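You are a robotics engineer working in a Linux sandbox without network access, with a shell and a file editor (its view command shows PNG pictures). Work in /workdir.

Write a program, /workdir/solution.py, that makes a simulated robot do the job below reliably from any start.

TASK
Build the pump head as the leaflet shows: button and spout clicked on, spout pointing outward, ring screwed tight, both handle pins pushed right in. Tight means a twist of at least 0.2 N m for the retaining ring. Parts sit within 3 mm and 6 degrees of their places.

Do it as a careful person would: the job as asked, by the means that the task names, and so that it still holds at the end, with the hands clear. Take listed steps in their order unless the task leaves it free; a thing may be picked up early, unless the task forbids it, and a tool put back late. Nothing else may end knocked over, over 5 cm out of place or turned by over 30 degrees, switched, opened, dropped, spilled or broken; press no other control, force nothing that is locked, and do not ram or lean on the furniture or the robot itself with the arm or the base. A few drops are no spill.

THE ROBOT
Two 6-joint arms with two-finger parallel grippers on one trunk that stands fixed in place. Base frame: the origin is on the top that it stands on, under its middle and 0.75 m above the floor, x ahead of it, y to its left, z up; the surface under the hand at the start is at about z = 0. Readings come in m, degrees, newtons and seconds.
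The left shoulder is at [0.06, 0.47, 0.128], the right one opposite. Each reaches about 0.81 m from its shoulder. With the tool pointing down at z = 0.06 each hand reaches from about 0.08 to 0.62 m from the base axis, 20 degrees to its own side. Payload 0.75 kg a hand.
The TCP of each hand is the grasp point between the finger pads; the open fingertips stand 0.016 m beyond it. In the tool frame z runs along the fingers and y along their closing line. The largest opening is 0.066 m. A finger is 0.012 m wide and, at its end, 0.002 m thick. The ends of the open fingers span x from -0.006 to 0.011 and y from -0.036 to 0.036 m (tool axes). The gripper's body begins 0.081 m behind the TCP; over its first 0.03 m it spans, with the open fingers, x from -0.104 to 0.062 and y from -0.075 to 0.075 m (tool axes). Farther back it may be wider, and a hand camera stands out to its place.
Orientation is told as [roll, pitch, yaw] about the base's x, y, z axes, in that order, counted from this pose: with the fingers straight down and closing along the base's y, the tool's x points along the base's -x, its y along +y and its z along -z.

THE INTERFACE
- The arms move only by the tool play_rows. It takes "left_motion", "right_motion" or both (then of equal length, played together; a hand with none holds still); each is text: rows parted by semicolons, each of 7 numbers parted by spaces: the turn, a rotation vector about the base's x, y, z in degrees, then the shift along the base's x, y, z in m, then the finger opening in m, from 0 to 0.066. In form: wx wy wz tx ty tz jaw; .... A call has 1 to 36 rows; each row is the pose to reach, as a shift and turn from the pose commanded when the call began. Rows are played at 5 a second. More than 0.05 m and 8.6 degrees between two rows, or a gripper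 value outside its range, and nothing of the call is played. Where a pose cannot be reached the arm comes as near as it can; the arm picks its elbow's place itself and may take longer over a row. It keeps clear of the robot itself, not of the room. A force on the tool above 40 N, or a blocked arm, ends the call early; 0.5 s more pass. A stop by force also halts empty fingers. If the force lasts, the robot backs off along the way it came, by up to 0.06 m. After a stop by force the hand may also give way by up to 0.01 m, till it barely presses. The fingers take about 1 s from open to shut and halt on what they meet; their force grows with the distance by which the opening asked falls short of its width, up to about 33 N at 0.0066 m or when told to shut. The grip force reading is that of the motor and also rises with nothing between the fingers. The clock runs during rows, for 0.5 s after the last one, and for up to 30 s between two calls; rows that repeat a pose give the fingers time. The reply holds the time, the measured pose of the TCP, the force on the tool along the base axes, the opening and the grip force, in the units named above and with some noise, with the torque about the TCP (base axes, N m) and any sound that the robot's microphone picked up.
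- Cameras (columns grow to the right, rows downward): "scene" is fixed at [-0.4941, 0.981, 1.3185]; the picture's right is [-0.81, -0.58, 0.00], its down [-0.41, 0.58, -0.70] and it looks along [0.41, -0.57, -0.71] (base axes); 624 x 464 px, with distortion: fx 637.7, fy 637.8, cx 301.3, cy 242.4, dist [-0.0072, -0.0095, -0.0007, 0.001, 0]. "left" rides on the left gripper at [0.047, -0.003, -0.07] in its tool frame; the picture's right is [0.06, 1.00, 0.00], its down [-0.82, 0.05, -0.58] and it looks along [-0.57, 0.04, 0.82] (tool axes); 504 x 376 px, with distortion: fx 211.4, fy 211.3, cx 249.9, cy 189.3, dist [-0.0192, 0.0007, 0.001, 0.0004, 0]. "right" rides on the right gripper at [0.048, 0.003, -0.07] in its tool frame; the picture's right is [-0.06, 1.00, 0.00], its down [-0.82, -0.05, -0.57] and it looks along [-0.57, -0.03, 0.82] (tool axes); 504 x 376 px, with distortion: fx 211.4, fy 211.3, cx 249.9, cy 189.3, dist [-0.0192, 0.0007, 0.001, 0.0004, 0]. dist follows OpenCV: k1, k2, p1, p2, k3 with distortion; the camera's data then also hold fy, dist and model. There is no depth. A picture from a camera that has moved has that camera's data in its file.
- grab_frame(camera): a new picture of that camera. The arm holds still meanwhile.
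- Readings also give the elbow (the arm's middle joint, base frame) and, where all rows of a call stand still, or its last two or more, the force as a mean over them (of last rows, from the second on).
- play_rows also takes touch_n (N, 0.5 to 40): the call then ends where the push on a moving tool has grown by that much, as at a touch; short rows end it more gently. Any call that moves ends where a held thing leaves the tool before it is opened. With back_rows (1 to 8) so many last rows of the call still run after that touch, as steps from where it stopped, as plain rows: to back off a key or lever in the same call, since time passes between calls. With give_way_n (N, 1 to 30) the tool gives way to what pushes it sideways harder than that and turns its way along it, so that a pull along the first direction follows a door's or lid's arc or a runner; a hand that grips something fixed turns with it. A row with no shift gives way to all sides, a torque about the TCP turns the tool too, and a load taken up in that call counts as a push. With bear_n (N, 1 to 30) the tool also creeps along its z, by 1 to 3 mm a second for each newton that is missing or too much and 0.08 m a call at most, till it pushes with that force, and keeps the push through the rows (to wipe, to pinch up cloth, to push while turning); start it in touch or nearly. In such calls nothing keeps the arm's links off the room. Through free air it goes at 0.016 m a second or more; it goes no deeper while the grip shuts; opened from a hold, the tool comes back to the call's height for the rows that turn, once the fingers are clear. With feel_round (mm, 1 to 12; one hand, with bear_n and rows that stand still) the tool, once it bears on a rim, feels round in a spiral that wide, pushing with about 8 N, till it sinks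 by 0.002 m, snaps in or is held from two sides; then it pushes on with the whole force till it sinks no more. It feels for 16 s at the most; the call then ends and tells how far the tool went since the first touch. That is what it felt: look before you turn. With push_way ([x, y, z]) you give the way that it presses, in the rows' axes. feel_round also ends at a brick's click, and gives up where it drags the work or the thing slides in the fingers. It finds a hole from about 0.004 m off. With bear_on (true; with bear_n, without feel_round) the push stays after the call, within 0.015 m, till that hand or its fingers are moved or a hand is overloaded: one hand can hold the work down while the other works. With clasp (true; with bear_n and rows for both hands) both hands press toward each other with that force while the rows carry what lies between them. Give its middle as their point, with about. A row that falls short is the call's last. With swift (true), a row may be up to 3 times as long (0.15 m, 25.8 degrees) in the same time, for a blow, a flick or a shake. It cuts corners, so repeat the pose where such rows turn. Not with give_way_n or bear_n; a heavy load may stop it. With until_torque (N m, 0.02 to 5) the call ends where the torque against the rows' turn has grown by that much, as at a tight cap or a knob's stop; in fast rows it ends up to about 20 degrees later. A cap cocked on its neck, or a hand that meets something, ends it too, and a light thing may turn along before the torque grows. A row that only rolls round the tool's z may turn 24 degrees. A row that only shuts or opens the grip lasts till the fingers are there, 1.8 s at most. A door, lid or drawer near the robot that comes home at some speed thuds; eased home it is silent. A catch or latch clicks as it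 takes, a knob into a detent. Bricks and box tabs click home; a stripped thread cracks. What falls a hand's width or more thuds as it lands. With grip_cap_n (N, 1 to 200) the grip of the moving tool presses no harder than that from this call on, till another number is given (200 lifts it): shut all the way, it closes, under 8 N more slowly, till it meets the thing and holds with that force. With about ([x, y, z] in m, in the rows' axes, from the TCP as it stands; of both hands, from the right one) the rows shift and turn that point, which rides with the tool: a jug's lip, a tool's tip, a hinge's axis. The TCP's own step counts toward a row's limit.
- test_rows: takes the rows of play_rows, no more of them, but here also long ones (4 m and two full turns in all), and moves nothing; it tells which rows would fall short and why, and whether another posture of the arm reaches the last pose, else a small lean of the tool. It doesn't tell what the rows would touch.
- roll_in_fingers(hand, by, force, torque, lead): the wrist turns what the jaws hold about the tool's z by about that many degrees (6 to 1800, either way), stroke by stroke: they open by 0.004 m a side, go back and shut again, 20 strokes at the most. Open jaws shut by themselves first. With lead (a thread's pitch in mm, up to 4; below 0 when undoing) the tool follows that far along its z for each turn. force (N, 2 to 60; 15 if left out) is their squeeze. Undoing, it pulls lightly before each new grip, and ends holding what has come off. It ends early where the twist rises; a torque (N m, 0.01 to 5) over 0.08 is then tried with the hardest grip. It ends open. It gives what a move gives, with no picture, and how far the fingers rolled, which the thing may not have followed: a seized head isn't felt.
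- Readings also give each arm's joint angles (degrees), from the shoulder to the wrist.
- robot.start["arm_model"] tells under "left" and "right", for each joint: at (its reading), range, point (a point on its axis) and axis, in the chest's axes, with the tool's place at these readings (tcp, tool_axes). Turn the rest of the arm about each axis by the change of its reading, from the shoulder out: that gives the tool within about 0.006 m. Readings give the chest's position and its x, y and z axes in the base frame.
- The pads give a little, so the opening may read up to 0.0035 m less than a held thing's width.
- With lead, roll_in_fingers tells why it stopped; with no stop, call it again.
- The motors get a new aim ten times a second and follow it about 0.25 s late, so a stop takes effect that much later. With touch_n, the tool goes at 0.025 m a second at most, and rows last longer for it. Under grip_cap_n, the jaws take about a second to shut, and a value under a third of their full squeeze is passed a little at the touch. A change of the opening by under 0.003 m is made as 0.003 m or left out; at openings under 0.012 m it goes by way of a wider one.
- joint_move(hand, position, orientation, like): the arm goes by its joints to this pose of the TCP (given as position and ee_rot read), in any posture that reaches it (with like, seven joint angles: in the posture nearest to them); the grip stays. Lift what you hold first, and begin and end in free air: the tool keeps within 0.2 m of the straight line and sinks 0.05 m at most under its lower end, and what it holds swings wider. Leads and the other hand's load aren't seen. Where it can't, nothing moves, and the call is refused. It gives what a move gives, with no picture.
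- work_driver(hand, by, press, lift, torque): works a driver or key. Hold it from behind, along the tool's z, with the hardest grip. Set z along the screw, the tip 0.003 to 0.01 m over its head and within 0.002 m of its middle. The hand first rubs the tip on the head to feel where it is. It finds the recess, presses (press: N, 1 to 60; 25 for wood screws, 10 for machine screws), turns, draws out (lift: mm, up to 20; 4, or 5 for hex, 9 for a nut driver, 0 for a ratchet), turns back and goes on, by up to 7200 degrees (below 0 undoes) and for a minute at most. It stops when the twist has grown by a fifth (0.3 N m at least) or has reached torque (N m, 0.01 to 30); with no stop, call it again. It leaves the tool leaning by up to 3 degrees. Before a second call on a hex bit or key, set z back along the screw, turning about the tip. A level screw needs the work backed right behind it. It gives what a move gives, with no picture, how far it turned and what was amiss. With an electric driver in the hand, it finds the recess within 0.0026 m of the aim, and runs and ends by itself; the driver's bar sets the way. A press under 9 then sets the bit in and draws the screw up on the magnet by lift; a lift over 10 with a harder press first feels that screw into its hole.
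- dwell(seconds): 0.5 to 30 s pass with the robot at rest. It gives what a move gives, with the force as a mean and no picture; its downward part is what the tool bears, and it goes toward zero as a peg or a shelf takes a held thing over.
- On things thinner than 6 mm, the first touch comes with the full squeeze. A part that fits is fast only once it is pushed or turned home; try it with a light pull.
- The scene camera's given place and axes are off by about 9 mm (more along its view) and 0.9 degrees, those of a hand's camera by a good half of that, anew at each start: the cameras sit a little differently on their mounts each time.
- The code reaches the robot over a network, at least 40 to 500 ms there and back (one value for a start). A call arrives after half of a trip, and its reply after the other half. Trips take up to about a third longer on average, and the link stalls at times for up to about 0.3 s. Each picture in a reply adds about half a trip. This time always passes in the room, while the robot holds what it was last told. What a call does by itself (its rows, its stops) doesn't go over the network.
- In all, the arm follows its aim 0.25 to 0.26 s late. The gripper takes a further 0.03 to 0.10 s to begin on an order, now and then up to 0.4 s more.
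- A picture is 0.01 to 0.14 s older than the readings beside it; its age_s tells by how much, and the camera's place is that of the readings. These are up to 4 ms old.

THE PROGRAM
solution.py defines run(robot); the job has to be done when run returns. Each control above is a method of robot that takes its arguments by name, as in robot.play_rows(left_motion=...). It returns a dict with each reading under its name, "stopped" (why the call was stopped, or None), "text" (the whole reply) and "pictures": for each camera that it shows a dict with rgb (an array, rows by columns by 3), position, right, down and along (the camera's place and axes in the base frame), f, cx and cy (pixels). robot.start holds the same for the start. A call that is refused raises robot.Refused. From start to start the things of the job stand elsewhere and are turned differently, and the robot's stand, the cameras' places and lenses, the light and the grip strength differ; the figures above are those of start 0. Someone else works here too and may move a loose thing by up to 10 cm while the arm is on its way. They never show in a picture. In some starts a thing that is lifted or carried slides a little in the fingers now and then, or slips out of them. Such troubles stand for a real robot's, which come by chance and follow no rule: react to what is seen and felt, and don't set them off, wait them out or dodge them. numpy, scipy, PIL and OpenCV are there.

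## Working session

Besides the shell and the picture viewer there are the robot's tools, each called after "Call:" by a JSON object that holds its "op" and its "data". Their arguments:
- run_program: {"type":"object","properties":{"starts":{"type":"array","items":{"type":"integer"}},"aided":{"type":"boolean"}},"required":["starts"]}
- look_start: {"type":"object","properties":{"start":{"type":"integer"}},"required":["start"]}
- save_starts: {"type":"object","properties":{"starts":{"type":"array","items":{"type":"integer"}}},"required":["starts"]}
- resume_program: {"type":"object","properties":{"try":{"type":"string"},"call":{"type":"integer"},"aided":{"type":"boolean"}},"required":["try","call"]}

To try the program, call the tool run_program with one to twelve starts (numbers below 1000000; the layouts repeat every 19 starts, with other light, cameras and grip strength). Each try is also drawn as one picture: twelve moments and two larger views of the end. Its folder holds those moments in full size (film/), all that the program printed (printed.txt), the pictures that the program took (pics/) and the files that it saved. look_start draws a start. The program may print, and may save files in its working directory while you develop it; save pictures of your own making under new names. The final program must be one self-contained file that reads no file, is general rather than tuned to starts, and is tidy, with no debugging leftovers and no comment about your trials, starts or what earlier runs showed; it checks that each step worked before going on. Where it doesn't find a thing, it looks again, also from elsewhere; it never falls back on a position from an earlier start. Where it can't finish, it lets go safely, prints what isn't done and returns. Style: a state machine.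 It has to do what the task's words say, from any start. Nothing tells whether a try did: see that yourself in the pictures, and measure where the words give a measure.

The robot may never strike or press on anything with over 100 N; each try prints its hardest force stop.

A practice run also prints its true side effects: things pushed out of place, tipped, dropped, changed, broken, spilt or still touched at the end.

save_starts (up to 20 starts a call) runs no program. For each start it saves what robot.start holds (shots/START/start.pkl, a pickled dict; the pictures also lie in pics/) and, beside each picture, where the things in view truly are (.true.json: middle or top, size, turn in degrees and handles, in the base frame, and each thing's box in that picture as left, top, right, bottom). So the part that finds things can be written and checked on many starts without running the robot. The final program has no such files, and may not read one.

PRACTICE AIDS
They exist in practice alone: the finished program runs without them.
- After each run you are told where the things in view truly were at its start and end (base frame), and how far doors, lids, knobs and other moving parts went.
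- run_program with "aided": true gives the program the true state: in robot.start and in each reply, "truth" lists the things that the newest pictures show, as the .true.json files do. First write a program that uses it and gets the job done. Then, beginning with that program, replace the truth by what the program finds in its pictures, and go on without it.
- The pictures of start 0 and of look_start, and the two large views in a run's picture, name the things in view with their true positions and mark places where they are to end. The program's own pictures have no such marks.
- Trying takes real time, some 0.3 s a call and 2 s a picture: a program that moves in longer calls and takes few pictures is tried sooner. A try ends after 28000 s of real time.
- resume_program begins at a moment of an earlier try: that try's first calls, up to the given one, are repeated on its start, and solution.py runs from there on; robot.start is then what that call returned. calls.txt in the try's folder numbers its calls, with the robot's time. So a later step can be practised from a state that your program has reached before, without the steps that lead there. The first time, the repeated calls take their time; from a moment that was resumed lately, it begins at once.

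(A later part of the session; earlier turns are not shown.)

```bash
cd /workdir; wc -l src/*; ls dev runs
```

```text
    18 src/00_head.py
    82 src/10_poses.py
    97 src/20_mesh.py
    73 src/30_models.py
   168 src/40_views.py
   162 src/50_fit.py
   225 src/55_search.py
    62 src/60_kinematics.py
   115 src/65_eye.py
   230 src/70_arm.py
    82 src/75_grips.py
   231 src/80_bench.py
   190 src/82_plans.py
    64 src/85_hands.py
   171 src/88_fitting.py
   189 src/90_job.py
  2159 total
dev:
__pycache__
ba
c.py
cal.py
core.py
cover.py
crops.py
cu.py
d1.py
d2.py
d3.py
d4.py
d5.py
d6.py
data.py
dims.pkl
dims.py
e1.py
ed.py
exp.py
fing0.py
fing1.py
fric.npy
fric.py
fric0.py
fric2.py
fric3.py
fric4.py
fric5.py
h3.py
h4.py
hand.py
hous.pkl
hous1.py
hous2.py
k1.py
k2.py
k3.py
k4.py
k5.py
kin.py
lay.py
lined.py
m1.py
m2.py
mm.py
models.py
mont.py
p1.py
rob.py
rp.py
runner.py
s1.py
s2.py
s3.py
s4.py
s5.py
s6.py
s7.py
spy.py
t1.py
t2.py
t3.py
t4.py
t5.py
t6.py
t7.py
tab.py
tray0.py
vis.py
w1.py

runs:
002_start1
003_start0
004_start0
005_start0
006_start2
007_start2
007_start21
008_start2
009_start0
009_start1
009_start10
009_start11
009_start2
009_start3
009_start4
009_start5
009_start6
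009_start7
009_start8
009_start9
010_start12
010_start13
010_start14
010_start15
010_start16
010_start17
010_start18
011_start9
012_start0
012_start1
012_start2
012_start21
012_start26
012_start4
013_start2
014_start2
014_start4
014_start8
015_start2
015_start4
016_start2
017_start2
017_start4
017_start8
018_start8
019_start1
019_start2
019_start4
019_start8
020_start8
021_start8
022_start2
022_start3
022_start4
022_start8
023_start4
024_start4
025_start4
026_start4
027_start4
028_start4
029_start4
030_start4
031_start4
032_start4
033_start0
033_start10
033_start2
033_start4
```

```bash
cd /workdir; cat src/00_head.py src/10_poses.py src/20_mesh.py src/30_models.py
```

```text
"""Builds the pump head with two soft arms, guided by their hand cameras.

Poses are 4 x 4 matrices in the base frame, in metres. Models and offsets are written in millimetres.
"""
import collections
import functools
import itertools
import re

import cv2
import numpy as np
from scipy.spatial import cKDTree
from scipy.spatial.transform import Rotation

MM = 0.001
DEG = np.pi / 180
EX, EY, EZ = np.eye(3)
UNITS = np.repeat([MM, DEG], 3)
# ---------------------------------------------------------------------------------------------- poses

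def unit(v):
    return v / np.maximum(np.linalg.norm(v, axis=-1, keepdims=True), 1e-12)


def exp_turn(v):
    return cv2.Rodrigues(np.array(v, float))[0]


def log_turn(R):
    v = np.array([R[2, 1] - R[1, 2], R[0, 2] - R[2, 0], R[1, 0] - R[0, 1]]) / 2
    sin, cos = np.sqrt(v @ v), (R[0, 0] + R[1, 1] + R[2, 2] - 1) / 2
    if cos < -0.99:
        return Rotation.from_matrix(R).as_rotvec()
    return v * (np.arctan2(sin, cos) / sin if sin > 1e-12 else 1)


def pose(R=np.eye(3), p=(0, 0, 0)):
    M = np.eye(4)
    M[:3, :3], M[:3, 3] = R, p
    return M


def shift(x=0.0, y=0.0, z=0.0):
    """A shift given in millimetres."""
    return pose(p=(x * MM, y * MM, z * MM))


def turn(axis, degrees):
    return pose(exp_turn(axis * degrees * DEG))


def inverse(M):
    return pose(M[:3, :3].T, -M[:3, :3].T @ M[:3, 3])


def apply(M, points):
    return np.asarray(points) @ M[:3, :3].T + M[:3, 3]


def nudge(M, d):
    """The pose M shifted by d[:3] and turned about its own origin by the rotation vector d[3:]."""
    return pose(exp_turn(d[3:]) @ M[:3, :3], M[:3, 3] + d[:3])


def gap(A, B):
    """The nudge that takes pose B to pose A."""
    return np.concatenate([A[:3, 3] - B[:3, 3], log_turn(A[:3, :3] @ B[:3, :3].T)])


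def heading(v):
    return np.arctan2(v[1], v[0]) / DEG


def angle(a, b):
    return np.arccos(np.clip(unit(a) @ unit(b), -1, 1)) / DEG


def distance(A, B):
    """How far apart the origins of two poses are, in millimetres."""
    return np.linalg.norm(A[:3, 3] - B[:3, 3]) / MM


def cheapest(costs, extra):
    """The least of some costs, once extra(k), which is slow and never below 0, is added; and its number k."""
    best = np.inf, None
    for k in np.argsort(costs):
        if costs[k] >= best[0]:
            break
        best = min(best, (costs[k] + extra(k), k), key=first)
    return best


def first(option):
    return option[0]


def grid(*spans):
    """All points of a regular grid about the origin; each span is (reach, step)."""
    axes = [np.arange(-int(reach / step), int(reach / step) + 1) * step for reach, step in spans]
    return np.stack(np.meshgrid(*axes, indexing='ij'), -1).reshape(-1, len(spans))
# --------------------------------------------------------------------------------------------- meshes

def skin(loops):
    """A closed mesh (corners, triangles) over a stack of loops."""
    loops = np.asarray(loops, float)
    m, n = loops.shape[:2]
    i, j = np.meshgrid(np.arange(m - 1), np.arange(n), indexing='ij')
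    a, b, k = (i * n + j).ravel(), (i * n + (j + 1) % n).ravel(), np.arange(1, n - 1)
    faces = [np.c_[a, b, b + n], np.c_[a, b + n, a + n], np.c_[0 * k, k + 1, k], np.c_[0 * k, k, k + 1] + (m - 1) * n]
    return loops.reshape(-1, 3), np.vstack(faces)


def circle(radius, n):
    a = np.arange(n) * 2 * np.pi / n
    return np.c_[np.cos(a), np.sin(a), 0 * a] * radius * (1 + (np.pi / n) ** 2 / 3)


def lathe(profile, n=24, at=(0, 0, 0), about=np.eye(4)):
    """A solid of revolution; the profile lists (radius, height) from the bottom round the outside."""
    corners, faces = skin([circle(r, n) + [0, 0, z] for r, z in profile])
    return corners @ about[:3, :3].T + at, faces


def hoop(profile, n=32):
    corners, faces = lathe(profile + profile[:1], n)
    return corners[:-n], faces[:-2 * (n - 2)] % (len(corners) - n)


def box(x0, x1, y0, y1, z0, z1):
    (x0, x1), (y0, y1) = sorted((x0, x1)), sorted((y0, y1))
    return skin([[(x0, y0, z), (x1, y0, z), (x1, y1, z), (x0, y1, z)] for z in (z0, z1)])


def sweep(path, section, side):
    """A section carried along a path, with its second axis kept along side."""
    path = np.asarray(path, float)
    d = unit(np.diff(path, axis=0))
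    along = unit(np.vstack([d[:1], d[:-1] + d[1:], d[-1:]]))
    across = np.cross(side, along) / np.sum(along * np.vstack([d, d[-1:]]), 1)[:, None]
    return skin([p + np.outer(section[:, 0], a) + np.outer(section[:, 1], side) for p, a in zip(path, across)])


def arc(centre, radius, start, end, n):
    a = np.linspace(start, end, n) * DEG
    return np.c_[np.cos(a), np.sin(a)] * radius + centre


class Shape:
    """Painted meshes with their convex edges and with points strewn over their surface."""

    def __init__(self, **painted):
        self.painted = painted
        pieces = [(PAINTS.index(paint), V, F) for paint, meshes in painted.items() for V, F in meshes]
        starts = np.cumsum([0] + [len(V) for _, V, _ in pieces])
        self.corners = np.vstack([V for _, V, _ in pieces]) * MM
        self.faces = np.vstack([F + start for (_, _, F), start in zip(pieces, starts)])
        self.paint = np.concatenate([np.full(len(F), paint) for paint, _, F in pieces])
        a, b, c = self.corners[self.faces].transpose(1, 0, 2)
        cross = np.cross(b - a, c - a)
        self.normals = unit(cross)
        self.centre = (self.corners.min(0) + self.corners.max(0)) / 2
        self.radius = np.linalg.norm(self.corners - self.centre, axis=1).max()

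        edges = np.stack([self.faces, np.roll(self.faces, -1, 1)], 2).reshape(-1, 2)
        order = np.lexsort((edges[:, 0] < edges[:, 1], edges.max(1), edges.min(1)))
        edges, sides = edges[order][1::2], (order // 3).reshape(-1, 2)[:, ::-1]
        n1, n2 = self.normals[sides[:, 0]], self.normals[sides[:, 1]]
        cos = np.sum(n1 * n2, 1)
        convex = np.sum(np.cross(n1, n2) * (self.corners[edges[:, 1]] - self.corners[edges[:, 0]]), 1) > 0
        keep = convex & (cos < 0.9999)
        self.edges, self.sides, self.sharp = edges[keep], sides[keep], cos[keep] < 0.75
        self.glossy = self.paint[self.sides[:, 0]] == PAINTS.index('gloss')
        self.topside = np.maximum(n1, n2)[keep, 2] > 0.5

        area = np.cumsum(np.linalg.norm(cross, axis=1))
        n = max(300, int(area[-1] / 2 / (3.5 * MM) ** 2))
        self.dot_face = np.searchsorted(area, (np.arange(n) + 0.5) * area[-1] / n)
        self.few = np.linspace(0, n - 1, 140).astype(int)
        u, v = (np.arange(n)[:, None] * [0.7548777, 0.5698403] % 1).T
        weights = np.c_[1 - np.sqrt(u), np.sqrt(u) * (1 - v), np.sqrt(u) * v]
        self.dots = np.einsum('ij,ijk->ik', weights, self.corners[self.faces[self.dot_face]])

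    def joined(self, others):
        """This shape with others, each at its pose."""
        painted = {paint: list(meshes) for paint, meshes in self.painted.items()}
        for shape, M in others:
            for paint, meshes in shape.painted.items():
                painted.setdefault(paint, []).extend((apply(M, V * MM) / MM, F) for V, F in meshes)
        return Shape(**painted)

    def triangles(self, M):
        return apply(M, self.corners)[self.faces]

    def on_edges(self, edge, t):
        """Points at the fractions t of the given edges, and the edges' directions."""
        a, b = self.corners[self.edges[edge, 0]], self.corners[self.edges[edge, 1]]
        return a + t[:, None] * (b - a), unit(b - a)
# --------------------------------------------------------------------------------------------- models

PAINTS = ['black', 'gloss', 'slate', 'grey', 'white', 'steel', 'red', 'orange', 'yellow', 'green']


def finger(side):
    """A finger in the tool's frame when the grip is shut."""
    loops = []
    for z, bulge in ((-80, 0), (-60, 5), (-53, 7), (-47, 6), (-41, 3.2), (-37, 0), (16, 0)):
        d = 16 - z
        far, near, outer = -1.9 - 0.36 * min(d, 72), 7.9 + 0.2 * min(d, 72) + bulge, 2 + 0.43 * min(d, 60)
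        loop = np.array([(far, 0.1 * d, z), (near, 0.12 * d, z), (near, outer, z), (far, outer, z)])
        loops.append((loop * [1, side, 1])[::side])
    return Shape(black=[skin(loops)])


FINGERS = {side: finger(side) for side in (1, -1)}
HAND_BOXES = np.array([[(28, -26, -101), (78, 26, -58)], [(-104, -75, -200), (62, 75, -81)]])   # camera, body


@functools.lru_cache(8)
def hand(opening):
    fingers = [(shape, shift(y=side * opening / 2)) for side, shape in FINGERS.items()]
    return Shape(black=[box(*ends.T.ravel()) for ends in HAND_BOXES]).joined(fingers)


@functools.lru_cache(8)
def hand_dots(opening):
    dots = hand(opening).dots
    return np.vstack([dots[::12], dots[dots[:, 2] > -0.03]])


def housing():
    body = lathe([(56, 0), (56, 25.2), (53.9, 27.3), (40.1, 27.3), (40.1, 43.8), (38.3, 45.6), (26.7, 45.6), (26.7, 54),
                  (24.7, 54), (24.7, 14), (8.5, 14), (8.5, 25.8), (4.2, 25.8), (4.2, 14)], 40)
    socket = lathe([(11.7, 16), (11.7, 30), (5, 30), (5, 18)], 20, (64.2, 0, 0))
    pieces = [body, socket, box(50, 74.8, -11, 11, 10.6, 16.8), box(-74.4, -50, -15.2, 15.2, 9, 25.9)]
    for s in (1, -1):
        pieces += [box(-9.1, 9.1, 38.5 * s, 41 * s, 25, 44), box(10.3, 14.7, 42 * s, 51.5 * s, 25, 35.4)]
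    return Shape(gloss=pieces)


def handle():
    path = np.vstack([(9.7, 47.7), arc((-45.6, 23.4), 24.3, 90, 180, 7),
                      arc((-45.6, -23.4), 24.3, 180, 270, 7), (9.7, -47.7)])
    section = np.array([(-6.3, 0), (6.3, 0), (6.3, 14.4), (-6.3, 14.4)])
    holes = [lathe([(2.6, 41.35), (2.6, 54.05)], 12, (0, 0, 7.8), turn(EX, 90 * s)) for s in (1, -1)]
    return Shape(slate=[sweep(np.c_[path, np.zeros(len(path))], section, EZ)] + holes)


def spout():
    path = np.vstack([(0, 26.8), arc((32.5, 15), 11.8, 90, 19, 6), (46.9, 9.4)])
    hub = lathe([(4.7, 0), (4.7, 11.2), (8.4, 11.2), (8.4, 31.5), (7.3, 34), (4.9, 35)], 16)
    return Shape(black=[hub], steel=[sweep(np.insert(path, 1, 0, 1), circle(4.3, 12), EY)])


def tray():
    posts = [lathe([(7, 7), (7, 21.2), (3, 21.2), (3, 9)], 16, (-35.1, -75.1, 0)),
             lathe([(8.8, 7), (8.8, 17)], 16, (-35.1, -10, 0)),
             lathe([(11, 7), (11, 21.5), (5.1, 21.5), (5.1, 9)], 20, (-12, 65, 0)), box(-42, -31.7, 59, 71, 7, 29.7)]
    posts += [box(36 + 2.5 * s, 36 + 7.5 * s, y - 2, y + 2, 7, 18) for y in (-66, -51, 9, 24) for s in (1, -1)]
    return Shape(grey=[box(-70, 70, -110, 110, 0, 8)], white=posts)


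SHAPES = {
    'housing': housing(), 'handle': handle(), 'spout': spout(), 'tray': tray(),
    'valve': Shape(orange=[lathe([(2.6, 0), (2.6, 13), (8.2, 13), (8.2, 14.6), (4.9, 14.6), (4.9, 34)], 16)]),
    'spring': Shape(steel=[hoop([(11.5, 0), (11.5, 34), (10.1, 34), (10.1, 0)], 20)]),
    'bellows': Shape(white=[lathe([(23.9, 0), (23.9, 37.7), (5.5, 37.7), (5.5, 46)], 32)]),
    'button': Shape(red=[lathe([(23.9, 0), (23.9, 1.5), (20.9, 1.5), (19.6, 18)], 32)]),
    'ring': Shape(grey=[hoop([(29.9, 0), (29.8, 19), (21, 19), (21, 17.4), (28, 17.4), (28, 0)])]),
    'pin': Shape(steel=[lathe([(1.5, 0), (2.2, 1.5), (2.2, 25)], 12)], yellow=[lathe([(6.3, 24), (6.3, 35)], 16)]),
}
```

```bash
cd /workdir; cat src/40_views.py src/50_fit.py
```

```text
# ------------------------------------------------------------------------------------------- pictures

MAT = 0.65                                                   # the mat is greener than this
CELL = 2 * MM
PLAN = np.stack(np.meshgrid(np.arange(-0.14, 0.72, CELL), np.arange(-0.7, 0.7, CELL), indexing='ij'), -1)


def ramp(x, low, high):
    return np.clip((x - low) / (high - low), 0, 1)


def camera_pose(picture):
    u, _, v = np.linalg.svd(np.array([picture['right'], picture['down'], picture['along']]).T)
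    return pose(u @ v, picture['position'])


class View:
    """One picture of a hand camera, freed of its distortion, with its edges and what covers it."""

    def __init__(self, picture):
        self.size = np.array(picture['rgb'].shape[1::-1])
        self.focal = np.array([picture['f'], picture.get('fy', picture['f'])])
        self.middle = np.array([picture['cx'], picture['cy']])
        self.lens = np.vstack([np.c_[np.diag(self.focal), self.middle], EZ])
        maps = cv2.initUndistortRectifyMap(self.lens, np.array(picture.get('dist', np.zeros(5)), float), None,
                                           self.lens, self.size.tolist(), cv2.CV_32FC1)
        self.rgb = cv2.remap(picture['rgb'], *maps, cv2.INTER_CUBIC, borderMode=cv2.BORDER_REPLICATE)
        self.cover(np.zeros((0, 3, 3)))

    def cover(self, triangles):
        """Notes the camera-frame triangles of the hand, and masks them in the picture."""
        self.covers, self.free = triangles, self.beside(triangles)
        View.edge_field.cache_clear()

    def beside(self, triangles):
        """1 where the picture is clear of some camera-frame triangles and of its own border, else 0."""
        mask = np.ones(self.rgb.shape[:2], np.uint8)
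        for corners in self.project(triangles[triangles[..., 2].min(1) > 0.004]).clip(-4000, 4000).round():
            cv2.fillConvexPoly(mask, corners.astype(np.int32), 0)
        return cv2.erode(mask, np.ones((7, 7), np.uint8), borderValue=0, borderType=cv2.BORDER_CONSTANT)

    def project(self, points):
        return points[..., :2] / np.maximum(points[..., 2:], 1e-4) * self.focal + self.middle

    def inside(self, uv):
        return ((uv > 3) & (uv < self.size - 4)).all(-1)

    def steepness(self):
        """For each pixel, the steepness of its ray: 1 straight down, 0 for a level or rising ray."""
        x, y = (np.float32((np.arange(n) - c) / f) for n, c, f in zip(self.size, self.middle, self.focal))
        a, b, c = np.float32(-self.camera.value[2, :3])
        return np.maximum(a * x + b * y[:, None] + c, 0) / np.sqrt(x ** 2 + y[:, None] ** 2 + 1)

    def tones(self):
        """The smoothed picture on a square-root scale, which evens out light and shade."""
        return np.sqrt(cv2.GaussianBlur(self.rgb.astype(np.float32), (0, 0), 0.7) + 4)

    @functools.lru_cache(5)
    def slopes(self):
        """The colour gradients along the columns and the rows, and their usual size on plain ground."""
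        tones = self.tones()
        gx, gy = (cv2.Sobel(tones, -1, dx, 1 - dx, scale=0.125) for dx in (1, 0))
        return gx, gy, float(np.median(np.linalg.norm(gx[::4, ::4], axis=2)))

    @functools.lru_cache(8)
    def edge_field(self, blur):
        """Edge direction (as a doubled angle) times edge strength, spread over blur pixels."""
        gx, gy, noise = self.slopes()
        xx, yy, xy = (np.einsum('ijk,ijk->ij', a, b) for a, b in ((gx, gx), (gy, gy), (gx, gy)))
        field = np.dstack([xx - yy, 2 * xy]) / (xx + yy + (0.12 + 3 * noise) ** 2)[..., None]
        return cv2.GaussianBlur(field, (0, 0), blur) * (1 + 0.5 * blur) * self.free[..., None]

    @functools.lru_cache(20)
    def paints(self):
        """How well each pixel suits each paint, from 0 to 255. Bare steel is told by its many edges."""
        hue = hues(self.tones())
        mat = (hue[..., 1] > MAT) & (self.free > 0)
        level = np.percentile(hue[..., 0][mat] if mat.any() else hue[..., 0], 30)
        light, green, warm = cv2.split(hue * np.float32([1, 8, 8] / level))
        hot = ramp(warm, 1.6, 2.6)
        plain = ramp(green, 1, 0.5) * (1 - hot)
        busy = cv2.GaussianBlur(np.linalg.norm(self.edge_field(0.5), axis=2), (0, 0), 2)
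        suits = dict(black=plain * ramp(light, 1, 0.7), gloss=plain * ramp(light, 1.2, 0.8),
                     slate=plain * ramp(abs(light - 0.95), 0.55, 0.3),
                     grey=plain * ramp(light, 0.7, 0.95), white=plain * ramp(light, 0.85, 1.15),
                     steel=ramp(busy, 0.1, 0.5) * ramp(green, 1.5, 0.9) * (1 - hot), red=hot * ramp(green, -1.3, -1.9),
                     orange=hot * ramp(abs(green + 0.95), 1.1, 0.6), yellow=hot * ramp(green, -0.3, 0.2),
                     green=1 - plain - hot)
        return (np.dstack([suits[paint] for paint in PAINTS]) * 255).astype(np.uint8)

    def solid(self, points):
        """For camera-frame points, from -1 where the picture shows the mat to 1 where it does not."""
        return 1 - sample(self.paints()[..., PAINTS.index('green')], self.project(points)) / 127.5

    def plan(self, image, height):
        """An image of this view, laid on the level plane at a height."""
        cell = np.array([[0, CELL, PLAN[0, 0, 0]], [CELL, 0, PLAN[0, 0, 1]], [0, 0, height], [0, 0, 1]])
        return cv2.warpPerspective(image, self.lens @ inverse(self.camera.value)[:3] @ cell, PLAN.shape[1::-1],
                                   flags=cv2.INTER_LINEAR | cv2.WARP_INVERSE_MAP)

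    def edge_peaks(self, uv, normal, reach):
        """Offsets and strengths of the edges that cross the normals within reach pixels of uv."""
        gx, gy, noise = self.slopes()
        steps = np.arange(-reach - 1, reach + 1.01, 0.5)
        at = uv[:, None] + steps[:, None] * normal[:, None]
        gx, gy, nx, ny = sample(gx, at), sample(gy, at), normal[:, 0, None, None], normal[:, 1, None, None]
        across = cv2.GaussianBlur(np.linalg.norm(gx * nx + gy * ny, axis=2), (3, 1), 0)
        along = np.linalg.norm(gx * ny - gy * nx, axis=2)
        a, b, c = across[:, :-2], across[:, 1:-1], across[:, 2:]
        offset = steps[1:-1] + 0.25 * (a - c) / np.minimum(a - 2 * b + c, -1e-6)
        strength = np.maximum(b - 0.7 * along[:, 1:-1] - 1.5 * noise, 0) * ((b >= a) & (b > c))
        return np.where(strength > 0, offset, 0), strength / (strength + 0.15 + 2 * noise)

    def normals(self, points, directions):
        """Where camera-frame edge points lie in the picture, and the edges' normals there."""
        uv = self.project(points)
        d = unit(self.project(points + 1e-4 * directions) - uv)
        return uv, np.stack([d[..., 1], -d[..., 0]], -1)

    def shows(self, points, triangles):
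        """Which camera-frame points are in the picture and behind neither the hands nor the triangles."""
        seen = (points[:, 2] > 0.015) & self.inside(self.project(points))
        seen[seen] = ~hidden(points[seen], np.vstack([self.covers] + triangles))
        return seen

    def outline(self, shape, M, others=(), spacing=2.5):
        """The visible edge points of a shape at camera-frame pose M: edge, place on it, whether on a contour."""
        corners = apply(M, shape.corners)
        front = np.sum(shape.normals * (inverse(M)[:3, 3] - shape.corners[shape.faces[:, 0]]), 1)[shape.sides] > 0
        contour = front[:, 0] != front[:, 1]
        edge = np.flatnonzero((contour | front[:, 0] & shape.sharp) & (corners[shape.edges, 2].max(1) > 0.02))
        a, b = corners[shape.edges[edge, 0]], corners[shape.edges[edge, 1]]
        length = np.minimum(np.linalg.norm(self.project(a) - self.project(b), axis=1), 500) / spacing
        ends = np.r_[0, np.cumsum(length)]
        at = np.arange(0.5, ends[-1], max(1, ends[-1] / 1800))
        k = np.searchsorted(ends, at) - 1
        t = (at - ends[k]) / length[k]
        seen = self.shows(a[k] + t[:, None] * (b - a)[k], [corners[shape.faces], *others])
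        return edge[k[seen]], t[seen], contour[edge[k[seen]]]

    def support(self, points, directions, shifts, blur):
        """The edge evidence under camera-frame edge points for each camera-frame shift."""
        _, normal = self.normals(points, directions)
        field = sample(self.edge_field(blur), self.project(points + shifts[:, None]))
        nx, ny = normal.T
        return field[..., 0] * (nx * nx - ny * ny) + field[..., 1] * 2 * nx * ny


def hidden(points, triangles, slack=1.2 * MM):
    """Which points lie behind some triangles, as seen from the origin."""
    a, b, c = triangles.transpose(1, 0, 2)
    normal = np.cross(b - a, c - a)
    depth = np.sum(normal * a, 1)
    a, b, c, normal, depth = (x[depth < 0].astype(np.float32) for x in (a, b, c, normal, depth))
    near = (points - slack * unit(points)).astype(np.float32)
    behind = near @ normal.T < depth
    for p, q in ((a, b), (b, c), (c, a)):
        behind &= near @ np.cross(p, q).T <= 0
    return behind.any(1)


def hues(tones):
    """Lightness, greenness and warmth (red against blue) of square-root tones."""
    return tones @ np.float32([[1 / 3, -0.65, 1], [1 / 3, 1, 0], [1 / 3, -0.35, -1]])


def sample(image, uv):
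    return cv2.remap(image, uv.astype(np.float32), None, cv2.INTER_LINEAR)
# ---------------------------------------------------------------------------- fitting models to edges

class Node:
    """A pose that an adjustment may change."""
    size = 6
    step = staticmethod(nudge)

    def __init__(self, value, free=True):
        self.value, self.free, self.spread = value.copy(), free, np.zeros((self.size, self.size))


class Numbers(Node):
    """Plain numbers that an adjustment may change."""
    step = staticmethod(np.add)

    def __init__(self, values):
        self.size = len(values)
        super().__init__(np.array(values, float))


WORLD = Node(np.eye(4), free=False)


class Sight:
    """A shape, placed on a node by an offset, as one view shows it. With no weight it only covers others."""

    def __init__(self, view, shape, node, offset=np.eye(4), weight=1.0, camera=None, choose=None, most=np.inf):
        self.view, self.shape, self.node, self.offset, self.weight = view, shape, node, offset, weight
        self.camera, self.choose, self.most = camera or view.camera, choose, most
        self.count, self.score = 0, 0.0

    def pose(self):
        return inverse(self.camera.value) @ self.node.value @ self.offset

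    def trace(self, others, spacing=2.5):
        """Takes the edge points that should be visible now; returns their directions.

        The walls of a glossy thing mirror the mat, so there only the edges of its upper faces are trusted."""
        self.edge, self.t, contour = self.view.outline(self.shape, self.pose(), others, spacing)
        self.points, directions = self.shape.on_edges(self.edge, self.t)
        self.clear = np.where(self.shape.glossy[self.edge], self.shape.topside[self.edge], contour)
        self.trust = np.where(self.clear, 1, 0.4)
        if self.choose:
            self.trust = self.trust * self.choose(self.points, contour)
        self.trust = self.trust / max(1, self.trust.sum() * spacing / self.most)
        self.count = self.trust.sum()
        return directions

    def upper_dots(self, others, most=200):
        """The visible dots on the shape's upward faces, in the camera's frame, and their paints."""
        shape, M = self.shape, self.pose()
        k = np.flatnonzero(shape.normals[shape.dot_face] @ (self.node.value @ self.offset)[2, :3] > 0.4)
        k = k[::1 + len(k) // most]
        points = apply(M, shape.dots[k])
        seen = self.view.shows(points, [shape.triangles(M), *others])
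        return points[seen], shape.paint[shape.dot_face[k[seen]]]

    def search(self, others, reach):
        M, directions = self.pose(), self.trace(others)
        if self.count:
            self.uv, self.normal = self.view.normals(apply(M, self.points), directions @ M[:3, :3].T)
            self.offsets, self.strengths = self.view.edge_peaks(self.uv, self.normal, reach)

    def equations(self, width):
        """The least-squares term of the edge points, each matched with its likeliest edge."""
        P = apply(self.pose(), self.points)
        misses = self.offsets - np.sum((self.view.project(P) - self.uv) * self.normal, 1)[:, None]
        liking = self.strengths / (1 + (misses / width) ** 2)
        best = np.arange(len(P)), liking.argmax(1)
        miss = misses[best]
        weight = self.weight * self.trust * liking[best] / (1 + (miss / width) ** 2) / (1 + width ** 2)
        self.score = float(self.trust @ (self.strengths[best] * np.exp(-0.8 * miss ** 2)) / self.count)
        n = self.normal * self.view.focal
        pull = np.c_[n, -np.sum(n * P[:, :2], 1) / P[:, 2]] / P[:, 2:] @ self.camera.value[:3, :3].T
        world = apply(self.camera.value, P)
        nodes = [node for node in (self.node, self.camera) if node.free]
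        slopes = [np.c_[pull, np.cross(world - n.value[:3, 3], pull)] * (1 if n is self.node else -1) for n in nodes]
        return nodes, np.hstack(slopes) if nodes else None, miss, weight


class Tie:
    """Something known beforehand: misses(), in standard deviations, should be small."""

    def __init__(self, nodes, misses):
        self.nodes, self.misses = [node for node in nodes if node.free], misses

    def slopes(self):
        now, columns = self.misses(), []
        for node in self.nodes:
            value = node.value
            for step in np.eye(node.size) * 1e-6:
                node.value = node.step(value, step)
                columns.append((now - self.misses()) / 1e-6)
            node.value = value
        return np.array(columns).reshape(-1, len(now)).T


def tie(node, M, sigma, on=WORLD):
    """The node stands at pose M in the frame of another; sigma is in mm and degrees, in that frame's axes."""
    return Tie([node, on], lambda: gap(inverse(on.value) @ node.value, M) / (UNITS * sigma))


def solve(terms):
    """One least-squares step; each term holds free nodes, slopes, misses and weights."""
    nodes = list(dict.fromkeys(node for term in terms for node in term[0]))
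    ends = np.cumsum([0] + [node.size for node in nodes])
    place = {node: np.arange(start, start + node.size) for node, start in zip(nodes, ends)}
    normal, right = np.eye(ends[-1]) * 1e-3, np.zeros(ends[-1])
    for group, slopes, misses, weights in terms:
        if group:
            k = np.concatenate([place[node] for node in group])
            normal[np.ix_(k, k)] += (slopes.T * weights) @ slopes
            right[k] += slopes.T @ (weights * misses)
    spread = np.linalg.inv(normal)
    step = spread @ right
    for node, k in place.items():
        node.value, node.spread = node.step(node.value, step[k]), spread[np.ix_(k, k)]


def adjust(sights, ties=(), reaches=(4, 2, 2)):
    """Moves all free nodes till the shapes' edges lie on the pictures' edges and the ties are kept."""
    for reach in reaches:
        for sight, others in covering(sights):
            sight.search(others, reach)
        slopes = [t.slopes() for t in ties]
        for width in np.maximum(reach * np.array([0.6, 0.35, 0.2, 0.2]), 0.5):
            solve([s.equations(width) for s in sights if s.weight and s.count]
                  + [(t.nodes, slope, t.misses(), 1) for t, slope in zip(ties, slopes)])


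def improve(sights, ties, search, margin, judges=None):
    """Adjusts anew after a search; keeps the outcome only if the judging sights score better by a margin."""
    nodes = {node: node.value for sight in sights for node in (sight.node, sight.camera)}
    scores, score = [(sight.score, sight.count) for sight in sights], mean_score(judges or sights)
    search()
    adjust(sights, ties)
    GAIN.append(mean_score(judges or sights) - score)
    if mean_score(judges or sights) > score + margin:
        return True
    for node, node.value in nodes.items():
        pass
    for sight, (sight.score, sight.count) in zip(sights, scores):
        pass
    return False

GAIN = []


def covering(sights):
    """Each sight that has weight, with the triangles of the other shapes that may cover it in its view."""
    poses = [s.pose() for s in sights]
    centres = np.array([apply(M, s.shape.centre) for s, M in zip(sights, poses)])
    sizes = np.arcsin(np.minimum([s.shape.radius for s in sights] / np.linalg.norm(centres, axis=1), 1))
    near = np.arccos(np.clip(unit(centres) @ unit(centres).T, -1, 1)) < sizes + sizes[:, None]
    for sight, row in zip(sights, near):
        if sight.weight:
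            yield sight, [s.shape.triangles(M) for s, M, close in zip(sights, poses, row)
                          if close and s.view is sight.view and s is not sight]


def mean_score(sights):
    return sum(s.score * s.count for s in sights) / (sum(s.count for s in sights) + 1e-9)
```

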